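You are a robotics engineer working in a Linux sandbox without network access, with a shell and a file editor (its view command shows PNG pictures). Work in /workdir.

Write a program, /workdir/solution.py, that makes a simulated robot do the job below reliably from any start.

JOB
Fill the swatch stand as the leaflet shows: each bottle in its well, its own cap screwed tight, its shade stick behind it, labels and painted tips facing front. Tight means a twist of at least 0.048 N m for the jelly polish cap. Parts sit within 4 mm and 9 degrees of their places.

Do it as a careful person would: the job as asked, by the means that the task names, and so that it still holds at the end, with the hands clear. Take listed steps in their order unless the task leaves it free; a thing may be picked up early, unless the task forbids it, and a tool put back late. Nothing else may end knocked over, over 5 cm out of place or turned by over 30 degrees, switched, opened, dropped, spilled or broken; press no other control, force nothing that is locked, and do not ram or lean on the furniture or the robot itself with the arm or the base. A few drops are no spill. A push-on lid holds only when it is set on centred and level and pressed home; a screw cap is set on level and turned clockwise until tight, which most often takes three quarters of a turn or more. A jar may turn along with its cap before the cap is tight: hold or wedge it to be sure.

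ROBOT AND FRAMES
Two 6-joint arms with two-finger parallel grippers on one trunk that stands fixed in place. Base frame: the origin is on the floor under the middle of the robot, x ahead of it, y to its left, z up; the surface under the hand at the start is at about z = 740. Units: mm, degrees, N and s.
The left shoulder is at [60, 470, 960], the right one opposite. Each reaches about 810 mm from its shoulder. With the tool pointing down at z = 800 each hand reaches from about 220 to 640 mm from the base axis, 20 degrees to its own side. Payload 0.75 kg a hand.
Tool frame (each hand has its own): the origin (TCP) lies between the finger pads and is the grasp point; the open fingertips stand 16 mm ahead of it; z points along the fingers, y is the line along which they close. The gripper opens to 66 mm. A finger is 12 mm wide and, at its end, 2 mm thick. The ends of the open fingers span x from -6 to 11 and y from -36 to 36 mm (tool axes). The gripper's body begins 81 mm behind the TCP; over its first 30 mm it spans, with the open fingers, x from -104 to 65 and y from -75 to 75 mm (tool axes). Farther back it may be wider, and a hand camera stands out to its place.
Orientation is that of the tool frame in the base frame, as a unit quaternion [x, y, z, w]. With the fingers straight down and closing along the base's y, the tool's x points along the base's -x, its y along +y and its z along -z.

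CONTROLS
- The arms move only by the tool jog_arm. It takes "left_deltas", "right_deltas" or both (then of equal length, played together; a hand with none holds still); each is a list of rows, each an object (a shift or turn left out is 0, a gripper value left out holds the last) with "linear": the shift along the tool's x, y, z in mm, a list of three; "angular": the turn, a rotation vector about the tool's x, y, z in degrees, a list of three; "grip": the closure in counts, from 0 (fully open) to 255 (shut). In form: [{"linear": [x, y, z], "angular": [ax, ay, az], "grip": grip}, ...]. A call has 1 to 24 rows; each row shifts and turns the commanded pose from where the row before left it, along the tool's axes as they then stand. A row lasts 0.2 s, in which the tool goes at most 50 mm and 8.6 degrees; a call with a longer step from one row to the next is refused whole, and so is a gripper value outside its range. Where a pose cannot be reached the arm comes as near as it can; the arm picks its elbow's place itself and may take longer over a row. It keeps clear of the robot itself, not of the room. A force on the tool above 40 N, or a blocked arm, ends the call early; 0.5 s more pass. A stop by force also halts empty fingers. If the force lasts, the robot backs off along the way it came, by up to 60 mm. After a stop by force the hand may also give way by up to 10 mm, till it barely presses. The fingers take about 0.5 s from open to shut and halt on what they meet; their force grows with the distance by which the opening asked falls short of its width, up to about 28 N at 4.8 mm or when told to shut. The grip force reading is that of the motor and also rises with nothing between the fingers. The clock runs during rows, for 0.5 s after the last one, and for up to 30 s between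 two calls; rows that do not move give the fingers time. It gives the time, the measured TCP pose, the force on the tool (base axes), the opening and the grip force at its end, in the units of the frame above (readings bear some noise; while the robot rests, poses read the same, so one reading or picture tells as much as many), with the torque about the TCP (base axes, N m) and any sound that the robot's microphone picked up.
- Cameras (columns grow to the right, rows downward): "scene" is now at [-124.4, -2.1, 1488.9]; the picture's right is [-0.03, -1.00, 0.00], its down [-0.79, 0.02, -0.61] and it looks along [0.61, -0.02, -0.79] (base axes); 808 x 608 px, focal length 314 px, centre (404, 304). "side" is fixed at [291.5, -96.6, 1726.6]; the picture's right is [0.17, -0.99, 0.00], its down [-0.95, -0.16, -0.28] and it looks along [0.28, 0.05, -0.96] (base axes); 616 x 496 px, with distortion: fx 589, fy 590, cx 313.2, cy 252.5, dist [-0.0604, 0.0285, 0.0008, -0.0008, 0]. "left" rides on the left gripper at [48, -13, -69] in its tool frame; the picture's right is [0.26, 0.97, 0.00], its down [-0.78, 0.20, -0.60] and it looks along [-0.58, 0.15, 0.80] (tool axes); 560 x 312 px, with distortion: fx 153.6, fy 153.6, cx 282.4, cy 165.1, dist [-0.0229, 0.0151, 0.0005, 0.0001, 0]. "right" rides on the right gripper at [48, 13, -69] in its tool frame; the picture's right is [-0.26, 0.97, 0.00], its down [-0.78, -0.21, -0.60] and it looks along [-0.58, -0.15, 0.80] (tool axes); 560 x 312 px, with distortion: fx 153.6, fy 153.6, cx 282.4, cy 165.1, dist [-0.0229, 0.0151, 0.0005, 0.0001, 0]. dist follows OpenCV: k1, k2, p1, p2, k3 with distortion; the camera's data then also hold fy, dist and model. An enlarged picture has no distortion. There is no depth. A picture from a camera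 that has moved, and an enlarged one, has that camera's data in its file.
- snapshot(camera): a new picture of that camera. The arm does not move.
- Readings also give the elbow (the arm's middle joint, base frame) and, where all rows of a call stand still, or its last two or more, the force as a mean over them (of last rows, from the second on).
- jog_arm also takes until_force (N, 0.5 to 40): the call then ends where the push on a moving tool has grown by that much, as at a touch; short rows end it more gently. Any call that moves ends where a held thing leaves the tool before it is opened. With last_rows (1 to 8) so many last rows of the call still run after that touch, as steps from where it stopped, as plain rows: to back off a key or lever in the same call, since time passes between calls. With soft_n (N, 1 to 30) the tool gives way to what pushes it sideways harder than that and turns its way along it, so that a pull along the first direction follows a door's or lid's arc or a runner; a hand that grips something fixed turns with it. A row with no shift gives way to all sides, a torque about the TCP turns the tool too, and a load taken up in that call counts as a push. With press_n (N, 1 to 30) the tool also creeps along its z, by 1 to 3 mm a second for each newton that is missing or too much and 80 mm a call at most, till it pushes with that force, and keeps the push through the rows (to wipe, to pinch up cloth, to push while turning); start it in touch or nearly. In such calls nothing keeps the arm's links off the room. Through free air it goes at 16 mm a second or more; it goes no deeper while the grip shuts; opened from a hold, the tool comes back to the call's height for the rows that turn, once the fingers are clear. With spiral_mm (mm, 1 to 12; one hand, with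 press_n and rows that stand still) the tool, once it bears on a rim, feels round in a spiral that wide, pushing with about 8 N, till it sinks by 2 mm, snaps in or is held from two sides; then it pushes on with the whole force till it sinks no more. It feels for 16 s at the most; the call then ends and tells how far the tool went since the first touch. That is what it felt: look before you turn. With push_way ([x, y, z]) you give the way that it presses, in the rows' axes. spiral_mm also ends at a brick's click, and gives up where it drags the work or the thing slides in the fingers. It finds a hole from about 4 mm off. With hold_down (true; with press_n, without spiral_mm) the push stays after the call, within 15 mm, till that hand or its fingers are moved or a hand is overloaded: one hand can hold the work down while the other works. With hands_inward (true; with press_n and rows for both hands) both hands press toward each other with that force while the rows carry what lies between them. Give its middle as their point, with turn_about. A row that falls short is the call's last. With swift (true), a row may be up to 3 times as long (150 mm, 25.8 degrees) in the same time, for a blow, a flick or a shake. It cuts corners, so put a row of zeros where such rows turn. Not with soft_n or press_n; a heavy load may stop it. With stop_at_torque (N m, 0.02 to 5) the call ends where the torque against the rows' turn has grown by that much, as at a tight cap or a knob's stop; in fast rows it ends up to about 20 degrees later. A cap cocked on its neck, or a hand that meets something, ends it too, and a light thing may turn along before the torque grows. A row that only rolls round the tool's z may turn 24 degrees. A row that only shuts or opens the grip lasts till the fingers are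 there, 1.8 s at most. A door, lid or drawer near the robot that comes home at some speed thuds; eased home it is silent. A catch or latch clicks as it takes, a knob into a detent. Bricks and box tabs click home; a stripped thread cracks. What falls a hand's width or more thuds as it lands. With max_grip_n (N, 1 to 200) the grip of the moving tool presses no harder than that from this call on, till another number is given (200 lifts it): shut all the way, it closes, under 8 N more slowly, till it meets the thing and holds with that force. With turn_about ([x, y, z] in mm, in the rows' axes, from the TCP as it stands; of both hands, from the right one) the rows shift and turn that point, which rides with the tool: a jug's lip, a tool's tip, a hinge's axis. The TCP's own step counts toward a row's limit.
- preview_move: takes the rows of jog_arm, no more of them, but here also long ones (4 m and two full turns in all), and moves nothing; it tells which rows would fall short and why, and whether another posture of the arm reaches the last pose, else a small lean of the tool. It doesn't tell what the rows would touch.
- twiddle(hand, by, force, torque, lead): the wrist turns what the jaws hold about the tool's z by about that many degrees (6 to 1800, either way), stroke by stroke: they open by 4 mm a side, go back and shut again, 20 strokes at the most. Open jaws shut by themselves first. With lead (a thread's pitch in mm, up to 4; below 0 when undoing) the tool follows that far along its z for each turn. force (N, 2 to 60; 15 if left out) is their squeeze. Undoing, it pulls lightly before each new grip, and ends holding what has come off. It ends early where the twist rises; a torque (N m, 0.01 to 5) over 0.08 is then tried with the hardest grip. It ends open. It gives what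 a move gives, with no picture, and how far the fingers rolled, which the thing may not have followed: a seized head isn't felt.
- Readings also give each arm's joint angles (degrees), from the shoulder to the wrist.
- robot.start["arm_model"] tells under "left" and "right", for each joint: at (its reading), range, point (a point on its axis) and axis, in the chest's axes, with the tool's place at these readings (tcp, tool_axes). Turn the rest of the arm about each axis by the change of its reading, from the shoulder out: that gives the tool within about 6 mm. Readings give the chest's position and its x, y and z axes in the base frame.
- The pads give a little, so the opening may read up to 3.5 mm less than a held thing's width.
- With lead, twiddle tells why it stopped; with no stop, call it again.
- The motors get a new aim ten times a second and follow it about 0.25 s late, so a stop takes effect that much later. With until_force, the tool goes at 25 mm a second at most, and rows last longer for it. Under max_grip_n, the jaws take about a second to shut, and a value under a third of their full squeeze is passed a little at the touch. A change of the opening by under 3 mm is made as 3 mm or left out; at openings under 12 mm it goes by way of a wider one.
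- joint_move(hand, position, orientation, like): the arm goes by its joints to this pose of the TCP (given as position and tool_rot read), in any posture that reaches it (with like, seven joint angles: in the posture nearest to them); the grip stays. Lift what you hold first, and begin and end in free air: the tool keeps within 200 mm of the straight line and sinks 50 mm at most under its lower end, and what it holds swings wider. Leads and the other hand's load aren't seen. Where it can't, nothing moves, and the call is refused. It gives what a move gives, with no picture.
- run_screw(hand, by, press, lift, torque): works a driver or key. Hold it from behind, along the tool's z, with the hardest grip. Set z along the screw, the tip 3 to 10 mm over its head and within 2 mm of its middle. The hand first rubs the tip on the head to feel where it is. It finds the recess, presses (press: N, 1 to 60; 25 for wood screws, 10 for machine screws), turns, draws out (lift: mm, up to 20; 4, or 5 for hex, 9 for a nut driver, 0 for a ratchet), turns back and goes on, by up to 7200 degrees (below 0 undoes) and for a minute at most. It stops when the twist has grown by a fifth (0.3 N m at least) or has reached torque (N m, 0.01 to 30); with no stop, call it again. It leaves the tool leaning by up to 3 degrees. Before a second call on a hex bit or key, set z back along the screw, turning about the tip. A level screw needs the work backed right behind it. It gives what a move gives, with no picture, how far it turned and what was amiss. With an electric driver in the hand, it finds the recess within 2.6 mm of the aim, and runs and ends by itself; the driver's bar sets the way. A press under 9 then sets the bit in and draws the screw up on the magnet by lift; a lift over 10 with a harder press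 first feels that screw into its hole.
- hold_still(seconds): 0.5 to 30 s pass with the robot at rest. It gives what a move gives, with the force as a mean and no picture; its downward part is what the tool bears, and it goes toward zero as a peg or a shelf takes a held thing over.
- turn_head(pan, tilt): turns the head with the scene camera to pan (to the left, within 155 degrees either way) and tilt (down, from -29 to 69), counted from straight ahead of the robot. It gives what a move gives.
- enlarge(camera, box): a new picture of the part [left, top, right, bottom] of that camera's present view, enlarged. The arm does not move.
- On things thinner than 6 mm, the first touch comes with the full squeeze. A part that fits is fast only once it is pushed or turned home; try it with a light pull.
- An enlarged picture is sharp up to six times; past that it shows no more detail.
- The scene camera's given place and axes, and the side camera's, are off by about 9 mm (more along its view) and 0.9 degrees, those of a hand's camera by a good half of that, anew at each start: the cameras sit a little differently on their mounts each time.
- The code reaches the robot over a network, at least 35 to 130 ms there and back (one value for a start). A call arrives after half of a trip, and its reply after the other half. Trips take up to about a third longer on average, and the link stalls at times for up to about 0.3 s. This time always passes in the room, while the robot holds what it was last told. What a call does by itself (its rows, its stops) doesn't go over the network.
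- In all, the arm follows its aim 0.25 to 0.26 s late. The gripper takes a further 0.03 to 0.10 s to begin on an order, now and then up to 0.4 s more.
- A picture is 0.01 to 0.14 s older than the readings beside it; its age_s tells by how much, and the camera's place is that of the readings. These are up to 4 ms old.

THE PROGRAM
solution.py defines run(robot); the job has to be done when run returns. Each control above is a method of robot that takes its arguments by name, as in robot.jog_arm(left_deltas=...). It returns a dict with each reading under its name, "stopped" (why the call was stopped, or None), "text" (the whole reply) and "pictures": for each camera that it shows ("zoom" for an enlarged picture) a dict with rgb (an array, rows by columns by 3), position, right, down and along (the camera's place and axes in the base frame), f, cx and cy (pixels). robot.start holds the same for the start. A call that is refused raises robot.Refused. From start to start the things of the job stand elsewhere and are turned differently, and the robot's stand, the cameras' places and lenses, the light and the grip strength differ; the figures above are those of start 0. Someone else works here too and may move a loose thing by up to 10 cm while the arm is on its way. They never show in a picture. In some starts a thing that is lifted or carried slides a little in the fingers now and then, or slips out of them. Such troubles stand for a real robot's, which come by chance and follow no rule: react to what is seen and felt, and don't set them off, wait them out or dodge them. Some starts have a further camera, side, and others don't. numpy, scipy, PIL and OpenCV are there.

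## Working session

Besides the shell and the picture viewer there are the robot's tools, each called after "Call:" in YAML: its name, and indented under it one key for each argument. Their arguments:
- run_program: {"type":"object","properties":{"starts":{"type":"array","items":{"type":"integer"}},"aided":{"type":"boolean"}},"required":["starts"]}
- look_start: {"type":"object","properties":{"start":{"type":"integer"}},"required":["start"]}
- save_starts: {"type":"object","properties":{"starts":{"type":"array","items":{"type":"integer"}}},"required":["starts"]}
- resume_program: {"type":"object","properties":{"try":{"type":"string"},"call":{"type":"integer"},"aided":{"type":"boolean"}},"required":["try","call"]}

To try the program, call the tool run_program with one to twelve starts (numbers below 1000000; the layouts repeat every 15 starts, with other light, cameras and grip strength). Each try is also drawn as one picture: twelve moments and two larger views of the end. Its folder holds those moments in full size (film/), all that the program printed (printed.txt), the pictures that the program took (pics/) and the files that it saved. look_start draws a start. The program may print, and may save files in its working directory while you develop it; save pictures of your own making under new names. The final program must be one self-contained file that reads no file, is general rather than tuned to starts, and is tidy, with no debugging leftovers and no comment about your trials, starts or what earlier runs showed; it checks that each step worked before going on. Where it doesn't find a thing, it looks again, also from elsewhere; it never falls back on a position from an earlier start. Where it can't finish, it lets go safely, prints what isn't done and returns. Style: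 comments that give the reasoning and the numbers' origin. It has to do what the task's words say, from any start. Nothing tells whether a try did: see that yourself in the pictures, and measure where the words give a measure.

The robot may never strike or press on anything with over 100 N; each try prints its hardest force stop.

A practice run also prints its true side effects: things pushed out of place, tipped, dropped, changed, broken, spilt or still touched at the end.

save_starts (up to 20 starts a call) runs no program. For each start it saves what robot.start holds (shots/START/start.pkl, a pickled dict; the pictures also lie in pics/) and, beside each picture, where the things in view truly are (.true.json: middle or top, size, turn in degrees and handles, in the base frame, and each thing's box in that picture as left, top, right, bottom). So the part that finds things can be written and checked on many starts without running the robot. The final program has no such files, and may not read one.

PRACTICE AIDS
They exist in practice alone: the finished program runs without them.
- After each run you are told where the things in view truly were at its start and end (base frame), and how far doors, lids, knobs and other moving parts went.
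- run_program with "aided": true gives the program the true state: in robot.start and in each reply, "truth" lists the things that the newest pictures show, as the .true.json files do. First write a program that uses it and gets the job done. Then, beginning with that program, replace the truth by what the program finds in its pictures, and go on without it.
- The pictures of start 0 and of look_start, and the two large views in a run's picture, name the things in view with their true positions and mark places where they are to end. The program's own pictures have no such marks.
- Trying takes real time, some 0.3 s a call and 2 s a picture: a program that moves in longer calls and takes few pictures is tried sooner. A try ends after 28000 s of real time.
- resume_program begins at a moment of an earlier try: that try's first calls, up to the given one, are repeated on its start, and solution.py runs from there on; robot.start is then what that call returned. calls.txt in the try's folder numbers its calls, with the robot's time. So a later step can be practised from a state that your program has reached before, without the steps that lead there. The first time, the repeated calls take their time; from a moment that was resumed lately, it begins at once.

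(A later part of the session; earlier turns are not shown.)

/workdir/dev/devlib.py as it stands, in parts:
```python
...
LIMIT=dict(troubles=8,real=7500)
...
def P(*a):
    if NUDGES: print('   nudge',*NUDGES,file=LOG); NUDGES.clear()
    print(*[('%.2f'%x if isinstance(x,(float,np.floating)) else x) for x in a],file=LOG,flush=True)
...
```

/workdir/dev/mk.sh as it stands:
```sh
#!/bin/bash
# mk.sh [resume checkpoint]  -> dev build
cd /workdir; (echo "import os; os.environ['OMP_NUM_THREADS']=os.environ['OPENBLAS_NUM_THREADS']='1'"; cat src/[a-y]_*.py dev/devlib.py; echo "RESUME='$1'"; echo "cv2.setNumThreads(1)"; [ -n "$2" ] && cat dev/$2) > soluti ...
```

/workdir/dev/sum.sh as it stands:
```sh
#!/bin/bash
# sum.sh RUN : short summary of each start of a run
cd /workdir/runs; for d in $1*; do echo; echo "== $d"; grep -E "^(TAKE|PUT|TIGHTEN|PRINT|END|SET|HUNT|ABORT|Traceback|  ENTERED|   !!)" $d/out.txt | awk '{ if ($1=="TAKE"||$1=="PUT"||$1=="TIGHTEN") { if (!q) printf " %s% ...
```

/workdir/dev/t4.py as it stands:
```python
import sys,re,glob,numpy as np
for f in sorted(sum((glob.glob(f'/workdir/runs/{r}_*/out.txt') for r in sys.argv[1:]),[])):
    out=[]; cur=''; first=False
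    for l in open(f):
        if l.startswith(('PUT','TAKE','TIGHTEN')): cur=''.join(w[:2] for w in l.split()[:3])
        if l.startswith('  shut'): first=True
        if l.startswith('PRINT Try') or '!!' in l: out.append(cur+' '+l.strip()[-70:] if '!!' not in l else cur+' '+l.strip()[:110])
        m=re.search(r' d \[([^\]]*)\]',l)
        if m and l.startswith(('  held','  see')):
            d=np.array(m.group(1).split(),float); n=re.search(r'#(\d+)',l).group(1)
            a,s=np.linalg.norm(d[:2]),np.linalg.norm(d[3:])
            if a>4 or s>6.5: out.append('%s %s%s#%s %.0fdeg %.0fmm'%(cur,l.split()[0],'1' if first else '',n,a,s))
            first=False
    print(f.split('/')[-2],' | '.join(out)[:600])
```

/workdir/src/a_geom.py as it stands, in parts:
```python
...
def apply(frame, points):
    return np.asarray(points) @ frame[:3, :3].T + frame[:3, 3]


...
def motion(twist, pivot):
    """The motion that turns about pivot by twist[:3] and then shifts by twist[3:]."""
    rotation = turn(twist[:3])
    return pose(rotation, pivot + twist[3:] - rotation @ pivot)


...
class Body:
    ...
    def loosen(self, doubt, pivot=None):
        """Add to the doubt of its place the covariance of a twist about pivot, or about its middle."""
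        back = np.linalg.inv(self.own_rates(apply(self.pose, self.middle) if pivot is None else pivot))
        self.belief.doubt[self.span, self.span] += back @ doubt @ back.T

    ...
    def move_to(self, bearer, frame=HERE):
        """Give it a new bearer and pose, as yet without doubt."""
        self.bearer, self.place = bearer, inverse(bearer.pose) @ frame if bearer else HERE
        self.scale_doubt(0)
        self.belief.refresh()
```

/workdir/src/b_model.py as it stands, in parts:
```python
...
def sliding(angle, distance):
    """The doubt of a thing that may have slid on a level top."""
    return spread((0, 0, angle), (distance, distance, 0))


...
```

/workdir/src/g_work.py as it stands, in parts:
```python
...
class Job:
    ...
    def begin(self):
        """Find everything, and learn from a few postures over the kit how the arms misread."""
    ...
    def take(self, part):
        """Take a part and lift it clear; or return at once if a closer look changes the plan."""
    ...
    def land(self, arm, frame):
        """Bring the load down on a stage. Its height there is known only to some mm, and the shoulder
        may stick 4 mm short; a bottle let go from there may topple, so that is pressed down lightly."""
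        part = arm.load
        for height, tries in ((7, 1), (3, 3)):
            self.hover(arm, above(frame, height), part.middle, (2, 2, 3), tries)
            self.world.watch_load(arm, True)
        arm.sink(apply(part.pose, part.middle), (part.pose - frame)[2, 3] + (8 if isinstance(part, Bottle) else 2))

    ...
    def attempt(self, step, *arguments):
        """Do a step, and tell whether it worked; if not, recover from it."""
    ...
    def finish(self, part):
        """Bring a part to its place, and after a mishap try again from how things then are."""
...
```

Call:
run_program:
  starts: [300013,300009,300002,300008]
  aided: true

```text
start 300013: the program ran to its end; ended at 655 s after 345 calls; force stops 0; side effects: none; picture: runs/044_start300013/film.png
truly, at the start (base frame, mm): jelly polish bottle middle [573.0, 187.0, 768.0], turned -90.0 degrees; shade stick middle [666.0, -243.0, 800.0], turned -90.0 degrees; jelly polish bottle middle [523.0, 142.0, 768.0], turned -90.0 degrees; shade stick middle [666.0, 190.0, 800.0], turned -90.0 degrees; jelly polish bottle middle [573.0, 232.0, 768.0], turned -90.0 degrees; shade stick middle [666.0, -329.0, 800.0], turned -90.0 degrees; jelly polish bottle middle [523.0, 232.0, 768.0], turned -90.0 degrees; shade stick middle [666.0, 233.0, 800.0], turned -90.0 degrees; jelly polish bottle middle [588.0, 147.0, 768.0], turned 129.0 degrees; shade stick middle [666.0, 147.0, 800.0], turned -90.0 degrees; jelly polish bottle middle [504.0, 192.0, 768.0], turned -15.0 degrees; shade stick middle [666.0, -286.0, 800.0], turned -90.0 degrees; jelly polish cap middle [523.0, -328.0, 782.0], turned -90.0 degrees; jelly polish cap middle [573.0, -283.0, 782.0], turned -90.0 degrees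; jelly polish cap middle [523.0, -238.0, 782.0], turned -90.0 degrees; jelly polish cap middle [573.0, -328.0, 782.0], turned -90.0 degrees
truly, at the end (base frame, mm): jelly polish bottle middle [584.0, 67.0, 779.0], turned -89.0 degrees; shade stick middle [665.0, -243.0, 800.0], turned -90.0 degrees; jelly polish bottle middle [583.0, 21.0, 779.0], turned -89.0 degrees; shade stick middle [665.0, 190.0, 800.0], turned -90.0 degrees; jelly polish bottle middle [583.0, -25.0, 779.0], turned -92.0 degrees; shade stick middle [665.0, -329.0, 800.0], turned -90.0 degrees; jelly polish bottle middle [583.0, -71.0, 779.0], turned -93.0 degrees; shade stick middle [665.0, 233.0, 800.0], turned -90.0 degrees; jelly polish bottle middle [583.0, -117.0, 779.0], turned -90.0 degrees; shade stick middle [665.0, 147.0, 800.0], turned -90.0 degrees; jelly polish bottle middle [583.0, -162.0, 779.0], turned -92.0 degrees; shade stick middle [665.0, -286.0, 800.0], turned -90.0 degrees; jelly polish cap middle [523.0, -328.0, 782.0], turned -90.0 degrees; jelly polish cap middle [573.0, -283.0, 782.0], turned -90.0 degrees; jelly polish cap middle [523.0, -238.0, 782.0], turned -90.0 degrees; jelly polish cap middle [573.0, -328.0, 782.0], turned -90.0 degrees
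Not done: cap 01 Snow, cap 02 Coral, cap 03 Ice, cap 04 Blush, cap 05 Dusk, cap 06 Reef, stick 01 Snow, stick 02 Coral, stick 03 Ice, stick 04 Blush, stick 05 Dusk, stick 06 Reef

start 300009: the program ran to its end; ended at 634 s after 334 calls; force stops 0; side effects: none; picture: runs/044_start300009/film.png
truly, at the start (base frame, mm): jelly polish bottle middle [523.0, 187.0, 768.0], turned -90.0 degrees; shade stick middle [616.0, -243.0, 800.0], turned -90.0 degrees; jelly polish bottle middle [473.0, 142.0, 768.0], turned -90.0 degrees; shade stick middle [616.0, 190.0, 800.0], turned -90.0 degrees; jelly polish bottle middle [523.0, 232.0, 768.0], turned -90.0 degrees; shade stick middle [616.0, -329.0, 800.0], turned -90.0 degrees; jelly polish bottle middle [484.0, 229.0, 768.0], turned -159.0 degrees; shade stick middle [616.0, 233.0, 800.0], turned -90.0 degrees; jelly polish bottle middle [523.0, 142.0, 768.0], turned -90.0 degrees; shade stick middle [616.0, 147.0, 800.0], turned -90.0 degrees; jelly polish bottle middle [473.0, 187.0, 768.0], turned -90.0 degrees; shade stick middle [616.0, -286.0, 800.0], turned -90.0 degrees; jelly polish cap middle [473.0, -328.0, 782.0], turned -90.0 degrees; jelly polish cap middle [523.0, -283.0, 782.0], turned -90.0 degrees; jelly polish cap middle [473.0, -238.0, 782.0], turned -90.0 degrees; jelly polish cap middle [523.0, -328.0, 782.0], turned -90.0 degrees
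truly, at the end (base frame, mm): jelly polish bottle middle [533.0, 67.0, 779.0], turned -90.0 degrees; shade stick middle [615.0, -243.0, 800.0], turned -90.0 degrees; jelly polish bottle middle [533.0, 21.0, 779.0], turned -89.0 degrees; shade stick middle [615.0, 190.0, 800.0], turned -90.0 degrees; jelly polish bottle middle [533.0, -25.0, 779.0], turned -91.0 degrees; shade stick middle [615.0, -329.0, 800.0], turned -90.0 degrees; jelly polish bottle middle [534.0, -70.0, 779.0], turned -90.0 degrees; shade stick middle [615.0, 233.0, 800.0], turned -90.0 degrees; jelly polish bottle middle [534.0, -117.0, 779.0], turned -91.0 degrees; shade stick middle [615.0, 147.0, 800.0], turned -90.0 degrees; jelly polish bottle middle [534.0, -162.0, 779.0], turned -90.0 degrees; shade stick middle [615.0, -286.0, 800.0], turned -90.0 degrees; jelly polish cap middle [473.0, -328.0, 782.0], turned -90.0 degrees; jelly polish cap middle [523.0, -283.0, 782.0], turned -90.0 degrees; jelly polish cap middle [473.0, -238.0, 782.0], turned -90.0 degrees; jelly polish cap middle [523.0, -328.0, 782.0], turned -90.0 degrees
Not done: cap 01 Snow, cap 02 Coral, cap 03 Ice, cap 04 Blush, cap 05 Dusk, cap 06 Reef, stick 01 Snow, stick 02 Coral, stick 03 Ice, stick 04 Blush, stick 05 Dusk, stick 06 Reef

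start 300002: the program ran to its end; ended at 642 s after 329 calls; force stops 0; side effects: none; picture: runs/044_start300002/film.png
truly, at the start (base frame, mm): jelly polish bottle middle [523.0, 187.0, 768.0], turned -90.0 degrees; shade stick middle [616.0, -243.0, 800.0], turned -90.0 degrees; jelly polish bottle middle [473.0, 142.0, 768.0], turned -90.0 degrees; shade stick middle [616.0, 190.0, 800.0], turned -90.0 degrees; jelly polish bottle middle [523.0, 232.0, 768.0], turned -90.0 degrees; shade stick middle [616.0, -329.0, 800.0], turned -90.0 degrees; jelly polish bottle middle [473.0, 232.0, 768.0], turned -90.0 degrees; shade stick middle [616.0, 233.0, 800.0], turned -90.0 degrees; jelly polish bottle middle [523.0, 142.0, 768.0], turned -90.0 degrees; shade stick middle [616.0, 147.0, 800.0], turned -90.0 degrees; jelly polish bottle middle [473.0, 187.0, 768.0], turned -90.0 degrees; shade stick middle [616.0, -286.0, 800.0], turned -90.0 degrees; jelly polish cap middle [473.0, -328.0, 782.0], turned -90.0 degrees; jelly polish cap middle [523.0, -283.0, 782.0], turned -90.0 degrees; jelly polish cap middle [473.0, -238.0, 782.0], turned -90.0 degrees; jelly polish cap middle [523.0, -328.0, 782.0], turned -90.0 degrees
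truly, at the end (base frame, mm): jelly polish bottle middle [534.0, 67.0, 779.0], turned -90.0 degrees; shade stick middle [615.0, -243.0, 800.0], turned -90.0 degrees; jelly polish bottle middle [534.0, 21.0, 779.0], turned -90.0 degrees; shade stick middle [615.0, 190.0, 800.0], turned -90.0 degrees; jelly polish bottle middle [533.0, -25.0, 779.0], turned -92.0 degrees; shade stick middle [615.0, -329.0, 800.0], turned -90.0 degrees; jelly polish bottle middle [533.0, -71.0, 779.0], turned -92.0 degrees; shade stick middle [615.0, 233.0, 800.0], turned -90.0 degrees; jelly polish bottle middle [534.0, -116.0, 779.0], turned -91.0 degrees; shade stick middle [615.0, 147.0, 800.0], turned -90.0 degrees; jelly polish bottle middle [533.0, -163.0, 779.0], turned -91.0 degrees; shade stick middle [615.0, -286.0, 800.0], turned -90.0 degrees; jelly polish cap middle [473.0, -328.0, 782.0], turned -90.0 degrees; jelly polish cap middle [523.0, -283.0, 782.0], turned -90.0 degrees; jelly polish cap middle [473.0, -238.0, 782.0], turned -90.0 degrees; jelly polish cap middle [523.0, -328.0, 782.0], turned -90.0 degrees
Not done: cap 01 Snow, cap 02 Coral, cap 03 Ice, cap 04 Blush, cap 05 Dusk, cap 06 Reef, stick 01 Snow, stick 02 Coral, stick 03 Ice, stick 04 Blush, stick 05 Dusk, stick 06 Reef

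start 300008: the program ran to its end; ended at 703 s after 372 calls; force stops 0; side effects: none; picture: runs/044_start300008/film.png
truly, at the start (base frame, mm): jelly polish bottle middle [523.0, 187.0, 768.0], turned -90.0 degrees; shade stick middle [616.0, -243.0, 800.0], turned -90.0 degrees; jelly polish bottle middle [482.0, 126.0, 768.0], turned 61.0 degrees; shade stick middle [616.0, 190.0, 800.0], turned -90.0 degrees; jelly polish bottle middle [523.0, 232.0, 768.0], turned -90.0 degrees; shade stick middle [616.0, -329.0, 800.0], turned -90.0 degrees; jelly polish bottle middle [473.0, 232.0, 768.0], turned -90.0 degrees; shade stick middle [616.0, 233.0, 800.0], turned -90.0 degrees; jelly polish bottle middle [523.0, 142.0, 768.0], turned -90.0 degrees; shade stick middle [616.0, 147.0, 800.0], turned -90.0 degrees; jelly polish bottle middle [473.0, 187.0, 768.0], turned -90.0 degrees; shade stick middle [616.0, -286.0, 800.0], turned -90.0 degrees; jelly polish cap middle [473.0, -328.0, 782.0], turned -90.0 degrees; jelly polish cap middle [523.0, -283.0, 782.0], turned -90.0 degrees; jelly polish cap middle [473.0, -238.0, 782.0], turned -90.0 degrees; jelly polish cap middle [542.0, -387.0, 749.0], turned 90.0 degrees
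truly, at the end (base frame, mm): jelly polish bottle middle [534.0, 67.0, 779.0], turned -89.0 degrees; shade stick middle [615.0, -243.0, 800.0], turned -90.0 degrees; jelly polish bottle middle [534.0, 20.0, 779.0], turned -90.0 degrees; shade stick middle [615.0, 190.0, 800.0], turned -90.0 degrees; jelly polish bottle middle [534.0, -25.0, 779.0], turned -91.0 degrees; shade stick middle [615.0, -329.0, 800.0], turned -90.0 degrees; jelly polish bottle middle [534.0, -71.0, 779.0], turned -90.0 degrees; shade stick middle [615.0, 233.0, 800.0], turned -90.0 degrees; jelly polish bottle middle [534.0, -117.0, 779.0], turned -90.0 degrees; shade stick middle [615.0, 147.0, 800.0], turned -90.0 degrees; jelly polish bottle middle [533.0, -164.0, 779.0], turned -91.0 degrees; shade stick middle [615.0, -286.0, 800.0], turned -90.0 degrees; jelly polish cap middle [473.0, -328.0, 782.0], turned -90.0 degrees; jelly polish cap middle [523.0, -283.0, 782.0], turned -90.0 degrees; jelly polish cap middle [473.0, -238.0, 782.0], turned -90.0 degrees; jelly polish cap middle [542.0, -387.0, 749.0], turned 90.0 degrees
Not done: cap 01 Snow, cap 02 Coral, cap 03 Ice, cap 04 Blush, cap 05 Dusk, cap 06 Reef, stick 01 Snow, stick 02 Coral, stick 03 Ice, stick 04 Blush, stick 05 Dusk, stick 06 Reef
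```

```bash
cd /workdir; for d in runs/044_*; do echo $d; grep -h -A2 " L[0-9]" $d/out.txt | sed -E 's/ #[0-9]+ .* at / at /' | grep -v '^--' | paste - - - | cut -c1-260; done; python dev/t4.py 044; dev/sum.sh 044
```

```text
runs/044_start300002
   nudge L10.2>-0.4	  held 44 45 at [-66.7 113.2 -24.5   0.8  -0.3  14.4] TRUE-est [-1.1 -1.1  0.5] y-76.0 t1	  see 46 at [-66.9 111.4 -24.1  -0.1  -0.   14.5] TRUE-est [ 0.5 -0.3  0.1] y-76.0 t0
   nudge L9.6>-0.6	  held 68 69 at [-66.3  55.4 -24.6  -0.3  -0.5  -0.3] TRUE-est [-0.1 -0.2  0.6] y-89.0 t1	  see 70 at [-67.3  55.3 -24.1   0.   -0.1   0.9] TRUE-est [-0.2 -0.2  0.1] y-89.0 t0
   nudge L12.0>-0.0	  held 92 93 at [-67.3  55.3 -24.    0.1  -0.3  -0.5] TRUE-est [-0.3 -0.2  0. ] y-92.0 t0	  see 94 at [-67.4  55.3 -24.1  -0.   -0.1  -0.6] TRUE-est [ 0.9 -0.2  0.1] y-92.0 t0
   nudge L11.1>-0.4	  held 116 117 at [-66.9  55.9 -24.    0.2  -0.2  -0.5] TRUE-est [ 0.3  0.2 -0. ] y-91.0 t1	  see 118 at [-66.6  55.8 -23.9   0.1  -0.1  -0.4] TRUE-est [ 0.1 -0.8 -0.1] y-91.0 t0
runs/044_start300008
   nudge L10.8>-0.2	  held 32 33 at [-66.3 167.6 -23.4   1.2   0.   44.8] TRUE-est [-0.7 -0.6 -0.6] y-45.0 t2	  see 34 at [-66.2 167.2 -23.9   0.1  -0.1  44.4] TRUE-est [-0.4 -0.1 -0.1] y-45.0 t0
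   nudge L11.0>-0.3	  held 58 59 at [-67.6 108.2 -24.4   0.7  -0.1  14.5] TRUE-est [-0.1 -1.2  0.4] y-75.0 t0	  see 60 at [-68.4 107.8 -24.   -0.   -0.1  14.7] TRUE-est [ 0.9 -0.8  0. ] y-75.0 t0
   nudge L11.1>-0.7	  held 83 84 at [-67.4  -8.2 -24.6   0.2  -0.2 -15.1] TRUE-est [-0.1 -0.7  0.6] y-106.0 t0	  see 85 at [-68.4  -8.  -23.8  -0.   -0.  -15.3] TRUE-est [ 0.9 -1.  -0.2] y-106.0 t0
   nudge L10.7>-0.1	  held 107 108 at [-66.5  53.1 -24.1   0.2  -0.2  -0.1] TRUE-est [-0.1  0.   0.1] y-91.0 t1	  see 109 at [-66.5  52.7 -24.    0.1  -0.   -0.3] TRUE-est [-0.  -0.7 -0. ] y-91.0 t0
   nudge L10.7>0.4	  held 131 132 at [-67.   -5.8 -23.7   0.2  -0.3 -15. ] TRUE-est [ 0.5 -0.1 -0.3] y-106.0 t2	  see 133 at [-66.1  -6.2 -24.    0.    0.1 -14.7] TRUE-est [ 0.6 -0.8 -0. ] y-106.0 t0
runs/044_start300009
   nudge L9.7>-0.5	  held 43 44 at [-66.  109.3 -24.4   0.4   0.1  15.3] TRUE-est [-0.6 -1.3  0.4] y-75.0 t1	  see 45 at [-66.7 109.3 -24.   -0.   -0.1  15.1] TRUE-est [ 0.2 -1.3  0. ] y-75.0 t0
   nudge L11.4>-0.7	  held 68 69 at [-66.2  47.5 -24.5  -0.1   0.   -0.6] TRUE-est [-0.2 -0.5  0.5] y-90.0 t0	  see 70 at [-67.2  47.4 -24.1   0.    0.   -0.3] TRUE-est [ 0.7 -0.5  0.1] y-90.0 t0
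   nudge L10.8>-0.6	  held 92 93 at [-66.1  47.6 -24.5   0.2  -0.5   0. ] TRUE-est [-0.5 -0.4  0.5] y-91.0 t1	  see 94 at [-66.6  47.5 -24.1   0.   -0.1   0.4] TRUE-est [ 0.1 -0.5  0.1] y-91.0 t0
   nudge L10.1>-0.1	  held 116 117 at [-66.7 -12.4 -23.9   0.4  -0.3 -14.3] TRUE-est [ 0.1 -0.5  0.9] y-107.0 t2	  see 118 at [-66.3 -13.  -24.2  -0.1  -0.1 -14.1] TRUE-est [ 0.8 -1.   0.2] y-106.0 t0
runs/044_start300013
   nudge L11.1>-1.4	  held 49 50 at [-129.9  109.9  -33.3    0.2   -0.2   14.7] TRUE-est [0.3 0.2 1.3] y-76.0 t1	  see 51 at [-131.   109.6  -32.2    0.    -0.2   16.4] TRUE-est [0.5 0.5 0.2] y-76.0 t0
   nudge L11.6>-2.1	  held 73 74 at [-131.5  111.1  -34.2    0.4   -0.3   90.1] TRUE-est [-0.2 -1.   2.2] y0.0 t1	  see 75 at [-131.9  112.5  -32.2   -0.2    0.    92.4] TRUE-est [ 0.5 -2.5  0.2] y0.0 t0
   nudge L11.1>-3.6	  held 97 98 at [-131.7   51.3  -35.9    0.1   -0.7   89.7] TRUE-est [-0.8 -2.   4.9] y0.0 t3	  see 99 at [-132.8   51.8  -32.    -0.     0.    91.6] TRUE-est [-0.7 -1.8  0. ] y-1.0 t0
   nudge L11.0>-1.9	  held 121 122 at [-129.9   49.8  -33.9    0.3    0.2   89.3] TRUE-est [-0.7  1.2  2.9] y-2.0 t3	  see 123 at [-130.9   52.   -32.4   -0.1   -0.    99.3] TRUE-est [ 0.4 -2.   0.4] y-1.0 t0
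044_start300002 TAbo02 held1#82 1deg 7mm
044_start300008 TAbo05 held1#261 5deg 1mm | PUbo05 held#264 6deg 1mm
044_start300009 TAbo05 held1#229 4deg 2mm | PUbo05 held#232 5deg 1mm
044_start300013 PUbo06 held#302 4deg 1mm

== 044_start300002
 TAb1 PUb1(8) TAb2 PUb2(9) TAb3 PUb3 TAb3 PUb3(9) TAb4 PUb4 TAb4 PUb4(8) TAb5 PUb5 TAb5 PUb5(8) TAb6 PUb6 TAb6 PUb6(8)
PRINT Not done: cap 01 Snow, cap 02 Coral, cap 03 Ice, cap 04 Blush, cap 05 Dusk, cap 06 Reef, stick 01 Snow, stick 02 Coral, stic

END #329 clock 642 real 1055 cpu 115 pics 138

== 044_start300008
 TAb1 PUb1(8) TAb2 PUb2 TAb2 PUb2(8) TAb3 PUb3 TAb3 PUb3(11) TAb4 PUb4 TAb4 PUb4(8) TAb5 PUb5 TAb5 PUb5(10) TAb6 PUb6 TAb6 PUb6(9)
PRINT Not done: cap 01 Snow, cap 02 Coral, cap 03 Ice, cap 04 Blush, cap 05 Dusk, cap 06 Reef, stick 01 Snow, stick 02 Coral, stic

END #372 clock 703 real 1136 cpu 107 pics 155

== 044_start300009
 TAb1 PUb1(10) TAb2 PUb2(9) TAb3 PUb3 TAb3 PUb3(8) TAb4 TAb4 PUb4 TAb4 PUb4(9) TAb5 PUb5 TAb5 PUb5(8) TAb6 PUb6 TAb6 PUb6(8)
PRINT Not done: cap 01 Snow, cap 02 Coral, cap 03 Ice, cap 04 Blush, cap 05 Dusk, cap 06 Reef, stick 01 Snow, stick 02 Coral, stic

END #334 clock 634 real 1040 cpu 99 pics 139

== 044_start300013
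 TAb1 PUb1(8) TAb2 PUb2(11) TAb3 PUb3 TAb3 PUb3(9) TAb4 PUb4 TAb4 PUb4(8) TAb5 PUb5 TAb5 PUb5(9) TAb6 PUb6 TAb6 PUb6(10)
PRINT Not done: cap 01 Snow, cap 02 Coral, cap 03 Ice, cap 04 Blush, cap 05 Dusk, cap 06 Reef, stick 01 Snow, stick 02 Coral, stic

END #345 clock 655 real 1040 cpu 92 pics 143
```

```bash
cd /workdir; sed -i 's/(8 if isinstance(part, Bottle) else 2)/(10 if isinstance(part, Bottle) else 2)/' src/g_work.py; ls shots | tr '\n' ' '; echo; for d in runs/039_* runs/04[01]_*; do k=${d##*start}; echo -n "$k L$((k%15)) "; grep -m1 '^FIND' $d/out.txt | grep -oE '[bcs][1-6]:[-0-9]+(\[[^]]*\])?' | grep -E '\[|-$' | tr -s ' ' | tr '\n' ' '; echo; done | sort -k2,2V
```

```text
0 1 10 11 12 13 14 2 3 4 5 6 7 8 9 
300000 L0 b1:9[-11 235 -24 0 0 -3] b2:10[-61 190 -24 0 0 -2] b3:7[-11 280 -24 0 0 -6] b4:10[-47 273 -24 0 0 111] b5:9[-11 190 -24 0 0 1] b6:9[-61 235 -24 0 0 0] 
300001 L1 b1:9[-11 235 -24 0 0 -3] b2:10[-61 190 -24 0 0 -2] b3:8[ 9 277 -24 0 0 73] b4:9[-61 280 -24 0 0 0] b5:8[-11 190 -24 0 0 1] b6:9[-61 235 -24 0 0 0] 
300002 L2 b1:8[-11 235 -24 0 0 0] b2:10[-61 190 -24 0 0 -2] b3:9[-11 280 -24 0 0 0] b4:9[-61 280 -24 0 0 0] b5:8[-11 190 -24 0 0 0] b6:9[-61 235 -24 0 0 1] 
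1038 L3 b1:8[-11 235 -24 0 0 0] b2:10[-61 190 -24 0 0 -3] b3:9[-11 280 -24 0 0 0] b4:10[-61 280 -24 0 0 0] b5:8[-11 190 -24 0 0 -3] b6:9[-61 235 -24 0 0 0] 
1024 L4 b1:8[-11 235 -24 0 0 -4] b2:10[-61 190 -24 0 0 -2] b3:9[-11 280 -24 0 0 0] b4:9[-61 280 -24 0 0 0] b5:9[ -8 179 -24 0 0 -14] b6:9[-61 235 -24 0 0 0] 
300004 L4 b1:9[-11 235 -24 0 0 -3] b2:10[-61 190 -24 0 0 -2] b3:9[-11 280 -24 0 0 -1] b4:10[-61 280 -24 0 0 0] b5:9[ -8 179 -24 0 0 -14] b6:9[-61 235 -24 0 0 0] 
1025 L5 b1:8[-11 235 -24 0 0 -4] b2:9[-76 184 -24 0 0 87] b3:9[-11 280 -24 0 0 -1] b4:10[-61 280 -24 0 0 0] b5:9[-11 190 -24 0 0 1] b6:9[-61 235 -24 0 0 1] 
300005 L5 b1:8[-11 235 -24 0 0 -2] b2:9[-76 184 -24 0 0 87] b3:10[-11 280 -24 0 0 0] b4:10[-61 280 -24 0 0 0] b5:9[-11 190 -24 0 0 1] b6:9[-61 235 -24 0 0 1] 
300006 L6 b1:9[-11 235 -24 0 0 -3] b2:10[-61 190 -24 0 0 -2] b3:9[-11 280 -24 0 0 0] b4:10[-61 280 -24 0 0 0] b5:9[-24 177 -24 0 0 -45] b6:9[-61 235 -24 0 0 0] 
300007 L7 b1:8[-11 235 -24 0 0 -5] b2:9[-45 196 -24 0 0 106] b3:8[-21 296 -24 0 0 125] b4:10[-61 280 -24 0 0 0] b5:8[-11 190 -24 0 0 1] b6:8[-61 235 -24 0 0 0] 
1028 L8 b1:8[-11 235 -24 0 0 0] b2:10[-52 174 -24 0 0 151] b3:10[-11 280 -24 0 0 0] b4:9[-61 280 -24 0 0 0] b5:9[-11 190 -24 0 0 1] b6:9[-61 235 -24 0 0 0] c4:9[ 14 -339 -24 -100 -2 0 -100] 
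300008 L8 b1:8[-11 235 -24 0 0 -4] b2:10[-52 174 -24 0 0 153] b3:9[-11 280 -24 0 0 -1] b4:10[-61 280 -24 0 0 0] b5:9[-11 190 -24 0 0 1] b6:9[-61 235 -24 0 0 0] c4:9[ 14 -339 -24 -100 -2 0 -100] 
1029 L9 b1:9[-11 235 -24 0 0 -3] b2:10[-61 190 -24 0 0 -2] b3:7[-11 280 -24 0 0 -6] b4:10[-50 277 -24 0 0 111] b5:8[-11 190 -24 0 0 1] b6:9[-61 235 -24 0 0 0] 
300009 L9 b1:8[-11 235 -24 0 0 -3] b2:10[-61 190 -24 0 0 -2] b3:7[-11 280 -24 0 0 3] b4:10[-50 277 -24 0 0 111] b5:8[-11 190 -24 0 0 0] b6:9[-61 235 -24 0 0 1] 
300010 L10 b1:9[-11 235 -24 0 0 -3] b2:8[-48 187 -24 0 0 117] b3:9[-11 280 -24 0 0 -1] b4:10[-61 280 -24 0 0 0] b5:7[ -6 180 -24 0 0 -167] b6:9[-61 235 -24 0 0 1] 
1031 L11 b1:9[-11 235 -24 0 0 1] b2:9[-61 190 -24 0 0 -2] b3:8[ 7 296 -24 0 0 104] b4:10[-61 280 -24 0 0 0] b5:8[-11 190 -24 0 0 1] b6:8[-61 235 -24 0 0 1] 
300011 L11 b1:8[-11 235 -24 0 0 1] b2:9[-61 190 -24 0 0 1] b3:8[ 7 296 -24 0 0 104] b4:10[-61 280 -24 0 0 0] b5:8[-11 190 -24 0 0 1] b6:9[-61 235 -24 0 0 1] 
1032 L12 b1:9[-11 235 -24 0 0 -3] b2:9[-56 172 -24 0 0 -32] b3:9[-11 280 -24 0 0 -1] b4:10[-61 280 -24 0 0 0] b5:6[ -6 178 -24 0 0 86] b6:9[-61 235 -24 0 0 0] 
1047 L12 b1:8[-11 235 -24 0 0 1] b2:10[-56 172 -24 0 0 -36] b3:9[-11 280 -24 0 0 -1] b4:10[-61 280 -24 0 0 0] b5:6[ -6 178 -24 0 0 90] b6:9[-61 235 -24 0 0 -3] 
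1033 L13 b1:9[-11 235 -24 0 0 0] b2:10[-61 190 -24 0 0 1] b3:9[-11 280 -24 0 0 -1] b4:9[-61 280 -24 0 0 0] b5:6[ 4 195 -24 0 0 -143] b6:6[-80 240 -24 0 0 78] 
1048 L13 b1:8[-11 235 -24 0 0 1] b2:10[-61 190 -24 0 0 -2] b3:10[-11 280 -24 0 0 -1] b4:9[-61 280 -24 0 0 0] b5:6[ 4 195 -24 0 0 -144] b6:6[-80 240 -24 0 0 80] 
300013 L13 b1:9[-11 235 -24 0 0 -4] b2:10[-61 190 -24 0 0 -2] b3:9[-11 280 -24 0 0 -3] b4:9[-61 280 -24 0 0 -1] b5:6[ 4 195 -24 0 0 -143] b6:7[-80 240 -24 0 0 81] 
1034 L14 b1:9[-11 235 -24 0 0 -5] b2:10[-61 190 -24 0 0 -2] b3:7[-27 280 -24 0 0 95] b4:9[-61 280 -24 0 0 -3] b5:8[-11 190 -24 0 0 1] b6:9[-75 229 -24 0 0 120] 
1049 L14 b1:8[-11 235 -24 0 0 0] b2:10[-61 190 -24 0 0 1] b3:7[-27 280 -24 0 0 96] b4:9[-61 280 -24 0 0 -1] b5:8[-11 190 -24 0 0 1] b6:9[-75 229 -24 0 0 120] 
```

```bash
cd /workdir/dev; cat > x12.py <<'E'
def work(self):
    self.begin(); P_=self.world.parts; kit=self.kit; k=K%2
    def shove(b,x,y,a):
        P('SHOVE',x,y,a); b.move_to(b.bearer,motion(np.r_[a*Z,x,y,0],apply(b.pose,b.middle))@b.pose); b.loosen(sliding(.2,.5))
    shove(P_[0],*((-90,-30,40),(-75,50,-100))[k]); self.finish(P_[0])
    while P_[1].at_rest: self.take(P_[1])
    shove(kit.stand,*((0,46,0),(-25,-30,12))[k]); self.finish(P_[1])
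    shove(kit.rack,*((-40,-30,15),(0,45,0))[k]); self.finish(P_[6])
    shove(kit.holders[0],*((-30,30,-15),(0,43,0))[k]); self.finish(P_[13])
    self.attempt(self.look_round)
Job.work=work
Job.tighten=lambda j,cap: j.finished.add(cap)
LIMIT['troubles']=14
E
./mk.sh "" x12.py
```

```text
(no output)
```

Call:
run_program:
  starts: [2,17]

```text
start 2: the program ran to its end; ended at 2530 s after 985 calls; force stops 1, the hardest at 40 N; side effects: none; picture: runs/045_start2/film.png
truly, at the start (base frame, mm): jelly polish bottle middle [523.0, 187.0, 768.0], turned -90.0 degrees; shade stick middle [616.0, -243.0, 800.0], turned -90.0 degrees; jelly polish bottle middle [473.0, 142.0, 768.0], turned -90.0 degrees; shade stick middle [616.0, 190.0, 800.0], turned -90.0 degrees; jelly polish bottle middle [523.0, 232.0, 768.0], turned -90.0 degrees; shade stick middle [616.0, -329.0, 800.0], turned -90.0 degrees; jelly polish bottle middle [473.0, 232.0, 768.0], turned -90.0 degrees; shade stick middle [616.0, 233.0, 800.0], turned -90.0 degrees; jelly polish bottle middle [523.0, 142.0, 768.0], turned -90.0 degrees; shade stick middle [616.0, 147.0, 800.0], turned -90.0 degrees; jelly polish bottle middle [473.0, 187.0, 768.0], turned -90.0 degrees; shade stick middle [616.0, -286.0, 800.0], turned -90.0 degrees; jelly polish cap middle [473.0, -328.0, 782.0], turned -90.0 degrees; jelly polish cap middle [523.0, -283.0, 782.0], turned -90.0 degrees; jelly polish cap middle [473.0, -238.0, 782.0], turned -90.0 degrees; jelly polish cap middle [523.0, -328.0, 782.0], turned -90.0 degrees
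truly, at the end (base frame, mm): jelly polish bottle middle [599.0, 42.0, 779.0], turned -100.0 degrees; shade stick middle [639.0, -262.0, 800.0], turned -91.0 degrees; jelly polish bottle middle [387.0, 115.0, 748.0], turned -164.0 degrees; shade stick middle [651.0, 167.0, 800.0], turned -92.0 degrees; jelly polish bottle middle [555.0, 212.0, 768.0], turned -92.0 degrees; shade stick middle [633.0, -351.0, 800.0], turned -92.0 degrees; jelly polish bottle middle [505.0, 213.0, 768.0], turned -92.0 degrees; shade stick middle [652.0, 210.0, 800.0], turned -92.0 degrees; jelly polish bottle middle [553.0, 122.0, 768.0], turned -92.0 degrees; shade stick middle [650.0, 124.0, 800.0], turned -92.0 degrees; jelly polish bottle middle [504.0, 168.0, 768.0], turned -92.0 degrees; shade stick middle [635.0, -309.0, 800.0], turned -92.0 degrees; jelly polish cap middle [489.0, -346.0, 782.0], turned -92.0 degrees; jelly polish cap middle [540.0, -303.0, 782.0], turned -92.0 degrees; jelly polish cap middle [492.0, -256.0, 782.0], turned -92.0 degrees; jelly polish cap middle [539.0, -348.0, 782.0], turned -92.0 degrees
ABORT

start 17: the program ran to its end; ended at 1081 s after 390 calls; force stops 0; side effects: none; picture: runs/045_start17/film.png
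truly, at the start (base frame, mm): jelly polish bottle middle [523.0, 187.0, 768.0], turned -90.0 degrees; shade stick middle [616.0, -243.0, 800.0], turned -90.0 degrees; jelly polish bottle middle [473.0, 142.0, 768.0], turned -90.0 degrees; shade stick middle [616.0, 190.0, 800.0], turned -90.0 degrees; jelly polish bottle middle [523.0, 232.0, 768.0], turned -90.0 degrees; shade stick middle [616.0, -329.0, 800.0], turned -90.0 degrees; jelly polish bottle middle [473.0, 232.0, 768.0], turned -90.0 degrees; shade stick middle [616.0, 233.0, 800.0], turned -90.0 degrees; jelly polish bottle middle [523.0, 142.0, 768.0], turned -90.0 degrees; shade stick middle [616.0, 147.0, 800.0], turned -90.0 degrees; jelly polish bottle middle [473.0, 187.0, 768.0], turned -90.0 degrees; shade stick middle [616.0, -286.0, 800.0], turned -90.0 degrees; jelly polish cap middle [473.0, -328.0, 782.0], turned -90.0 degrees; jelly polish cap middle [523.0, -283.0, 782.0], turned -90.0 degrees; jelly polish cap middle [473.0, -238.0, 782.0], turned -90.0 degrees; jelly polish cap middle [523.0, -328.0, 782.0], turned -90.0 degrees
truly, at the end (base frame, mm): jelly polish bottle middle [520.0, -14.0, 779.0], turned -90.0 degrees; shade stick middle [596.0, -324.0, 800.0], turned -91.0 degrees; jelly polish bottle middle [519.0, -60.0, 779.0], turned -90.0 degrees; shade stick middle [579.0, 19.0, 750.0], turned -110.0 degrees; jelly polish bottle middle [512.0, 151.0, 768.0], turned -91.0 degrees; shade stick middle [594.0, -410.0, 800.0], turned -91.0 degrees; jelly polish bottle middle [463.0, 153.0, 768.0], turned -91.0 degrees; shade stick middle [605.0, 150.0, 800.0], turned -91.0 degrees; jelly polish bottle middle [511.0, 61.0, 768.0], turned -90.0 degrees; shade stick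 middle [586.0, 20.0, 749.0], turned 1.0 degrees; jelly polish bottle middle [461.0, 107.0, 768.0], turned -91.0 degrees; shade stick middle [595.0, -367.0, 800.0], turned -91.0 degrees; jelly polish cap middle [520.0, -14.0, 798.0], turned -74.0 degrees; jelly polish cap middle [503.0, -363.0, 782.0], turned -91.0 degrees; jelly polish cap middle [454.0, -317.0, 782.0], turned -91.0 degrees; jelly polish cap middle [502.0, -408.0, 782.0], turned -91.0 degrees
Not done: bottle 03 Ice, bottle 04 Blush, bottle 05 Dusk, bottle 06 Reef, cap 02 Coral, cap 03 Ice, cap 04 Blush, cap 05 Dusk, cap 06 Reef, stick 01 Snow, stick 02 Coral, stick 03 Ice, stick 04 Blush, stick 05 Dusk, stick 06 Reef
```

```bash
cd /workdir; grep -E "^(TAKE|PUT|TIGHTEN|PRINT|END|SET|HUNT|ABORT|Traceback|SHOVE|FIND|RECOVER|   !!)" runs/045_start17/out.txt | sed -E 's/ real [0-9]+ cpu [0-9]+//; s/(FIND #[0-9]+ \[[^]]*\]).* blocks/\1 blocks/' | tr -s ' ' | cut -c1-170 | head -70
```

```text
FIND #8 [0, 1, 2] blocks [0. 0. 0.] [-0.5 0. -0. ] [ 0.1 -0.1 -0.1] [-0.2 0.1 0. ] [-0.3 -0.2 0. ]
SHOVE -75 50 -100
TAKE bottle 01 Snow #44 clock 90 stand [-0.1 0. -0. ]
TAKE bottle 01 Snow #49 clock 104 stand [-0.1 0. 0. ]
PUT bottle 01 Snow #61 clock 126 stand [-0.3 0.2 0. ]
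TAKE bottle 02 Coral #78 clock 154 stand [0. 0.6 0. ]
SHOVE -25 -30 12
PUT bottle 02 Coral #87 clock 169 stand [-25. -32.4 12. ]
TAKE bottle 02 Coral #103 clock 205 stand [-24.2 -32.2 11.9]
TAKE bottle 02 Coral #111 clock 230 stand [-24.1 -32.3 11.7]
TAKE bottle 02 Coral #117 clock 255 stand [-24.1 -32.3 11.7]
PRINT Trying again, since bottle 02 Coral is not where it was thought to be.
RECOVER #125 clock 280 stand [-23.9 -32.2 11.7]
FIND #135 [41, 42, 43] blocks [0. 0. 0.] [-0.5 -0. 0. ] [-0.1 -0.1 0. ] [ 0.2 -0.1 0.1] [-0.2 -0.2 -0. ]
TAKE bottle 02 Coral #135 clock 297 stand [-0.5 -0. 0. ]
PUT bottle 02 Coral #145 clock 333 stand [-0.6 -0. 0. ]
SHOVE 0 45 0
TAKE cap 01 Snow #162 clock 361 stand [-0.3 0.4 0. ]
TAKE cap 01 Snow #168 clock 376 stand [-0.3 0.4 0. ]
TAKE cap 01 Snow #172 clock 396 stand [-0.4 0.4 0.1]
TAKE cap 01 Snow #174 clock 402 stand [-0.5 0.4 0.1]
PRINT Trying again, since cap 01 Snow is not where it was thought to be.
RECOVER #178 clock 420 stand [-0.7 0.3 0. ]
FIND #188 [59, 60, 61] blocks [0. 0. 0.] [-0.6 0.1 0.1] [ 0. 44.7 -0. ] [ 0.4 -0.1 0.2] [-0.2 -0.2 -0. ]
FIND #196 [62, 63, 64, 65, 66, 67, 68, 69] blocks [0. 0. 0.] [-0.6 0.1 0.1] [-0. 44.6 -0. ] [ 0.3 -0.1 0.1] [-0.2 -0.2 -0. ]
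TAKE cap 01 Snow #196 clock 435 stand [-0.6 0.1 0.1]
PRINT Trying again, since cap 01 Snow is not where it was thought to be.
RECOVER #200 clock 498 stand [-0.5 0. 0.1]
FIND #211 [71, 72, 73] blocks [0. 0. 0.] [-0.6 0.1 0.1] [ 0.1 -0.1 -0.1] [ 0.2 -0.1 0.1] [-0.2 -0.2 -0. ]
FIND #219 [74, 75, 76, 77, 78, 79, 80, 81] blocks [0. 0. 0.] [-0.6 0.1 0.1] [ 0.2 -0. -0.1] [ 0.2 -0.1 0.1] [-0.3 -0.2 0. ]
TAKE cap 01 Snow #219 clock 517 stand [-0.6 0.1 0.1]
PUT cap 01 Snow #229 clock 552 stand [-0.8 0.1 0.1]
SHOVE 0 43 0
TAKE stick 02 Coral #253 clock 592 stand [-0.4 -0.8 0.3]
PRINT Trying again, since stick 02 Coral is not where it was thought to be.
RECOVER #261 clock 613 stand [-0.4 -0.8 0.3]
FIND #273 [98, 99, 100] blocks [0. 0. 0.] [-1.1 0.1 0.3] [-0.2 0. 0. ] [ 0.3 43.4 0.1] [-0.3 -0.2 0. ]
FIND #281 [101, 102, 103, 104, 105, 106, 107, 108] blocks [0. 0. 0.] [-1.1 0.1 0.3] [-0.1 0.1 -0. ] [ 0.1 43.2 0.1] [-0.3 -0.2 0. ]
TAKE stick 02 Coral #281 clock 633 stand [-1.1 0.1 0.3]
PUT stick 02 Coral #292 clock 671 stand [-1.1 0.1 0.3]
 !! 299 jog_arm stopped in row 19 (left hand): the held thing left the tool; the commanded pose is now the measured one [] [49.8, 69.5, 0.0, 18.0, -25.4, 74.5, 52.9] [-8.
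PRINT Trying again, since the left arm was stopped in row 19 (left hand): the held thing left the tool; the commanded pose is now the measured one.
RECOVER #299 clock 692 stand [-1.1 0.1 0.3]
FIND #310 [117, 118, 119] blocks [0. 0. 0.] [-1. 0.2 0.3] [ 0.1 -46.3 -0. ] [ 0.6 -44. 0.1] [ 0.1 -45.8 -0.1]
FIND #318 [120, 121, 122, 123, 124, 125, 126, 127] blocks [0. 0. 0.] [-1.1 0.1 0.3] [ 0.5 -46.6 -0.1] [ 0.4 -44.3 0.1] [ 0.2 -46.1 -0.1]
TAKE stick 02 Coral #318 clock 707 stand [-1.1 0.1 0.3]
TAKE stick 02 Coral #322 clock 798 stand [-1.2 0.2 0.3]
PRINT Trying again, since there is no way to bring stick 02 Coral to its place.
RECOVER #322 clock 798 stand [-1.2 0.2 0.3]
FIND #333 [129, 130, 131] blocks [0. 0. 0.] [-1.2 0.2 0.3] [ 0.4 -46.6 -0.1] [ -0.4 -44.5 -0. ] [ -0. -46.6 -0. ]
FIND #341 [132, 133, 134, 135, 136, 137, 138, 139] blocks [0. 0. 0.] [-1.2 0.3 0.3] [ 0.6 -46.5 -0.2] [ -0.5 -44.6 -0. ] [ 0.1 -46.7 -0. ]
TAKE stick 02 Coral #341 clock 816 stand [-1.2 0.3 0.3]
TAKE stick 02 Coral #345 clock 895 stand [-1.2 0.4 0.3]
PRINT Trying again, since there is no way to bring stick 02 Coral to its place.
RECOVER #345 clock 895 stand [-1.2 0.4 0.3]
FIND #356 [141, 142, 143] blocks [0. 0. 0.] [-1.2 0.3 0.3] [ 0.5 -46.6 -0.1] [ -0.8 -44.8 -0.1] [ 0. -46.9 0. ]
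FIND #364 [144, 145, 146, 147, 148, 149, 150, 151] blocks [0. 0. 0.] [-1.1 0.2 0.3] [ 0.7 -46.1 -0.1] [ -0.8 -44.9 -0.1] [ -0.2 -46.8 0. ]
TAKE stick 02 Coral #364 clock 914 stand [-1.1 0.2 0.3]
PRINT Trying again, since there is no way to bring stick 02 Coral to its place.
RECOVER #364 clock 914 stand [-1.1 0.2 0.3]
FIND #370 [152, 153, 154] blocks [0. 0. 0.] [-1.2 0.2 0.3] [ 0.5 -46.5 -0.1] [ -0.7 -44.9 -0.1] [ -0.4 -47.1 0.1]
FIND #378 [155, 156, 157, 158, 159, 160, 161, 162] blocks [0. 0. 0.] [-1.1 0.1 0.3] [ 0.6 -46.1 -0.1] [ -0.6 -45. -0.1] [ -0.4 -47. 0.1]
FIND #382 [163, 164, 165] blocks [0. 0. 0.] [-1.1 0.1 0.3] [ 0.5 -46.6 -0.1] [ -0.6 -45. -0.1] [ -0.4 -47.3 0.1]
FIND #390 [166, 167, 168, 169, 170, 171, 172, 173] blocks [0. 0. 0.] [-1.1 0. 0.3] [ 0.6 -46.2 -0.1] [ -0.6 -45.2 -0. ] [ -0.5 -47.1 0.1]
PRINT Not done: bottle 03 Ice, bottle 04 Blush, bottle 05 Dusk, bottle 06 Reef, cap 02 Coral, cap 03 Ice, cap 04 Blush, cap 05 Dusk, cap 06 Reef, stick 01 Snow, stick 02 
END #390 clock 983 pics 191
```

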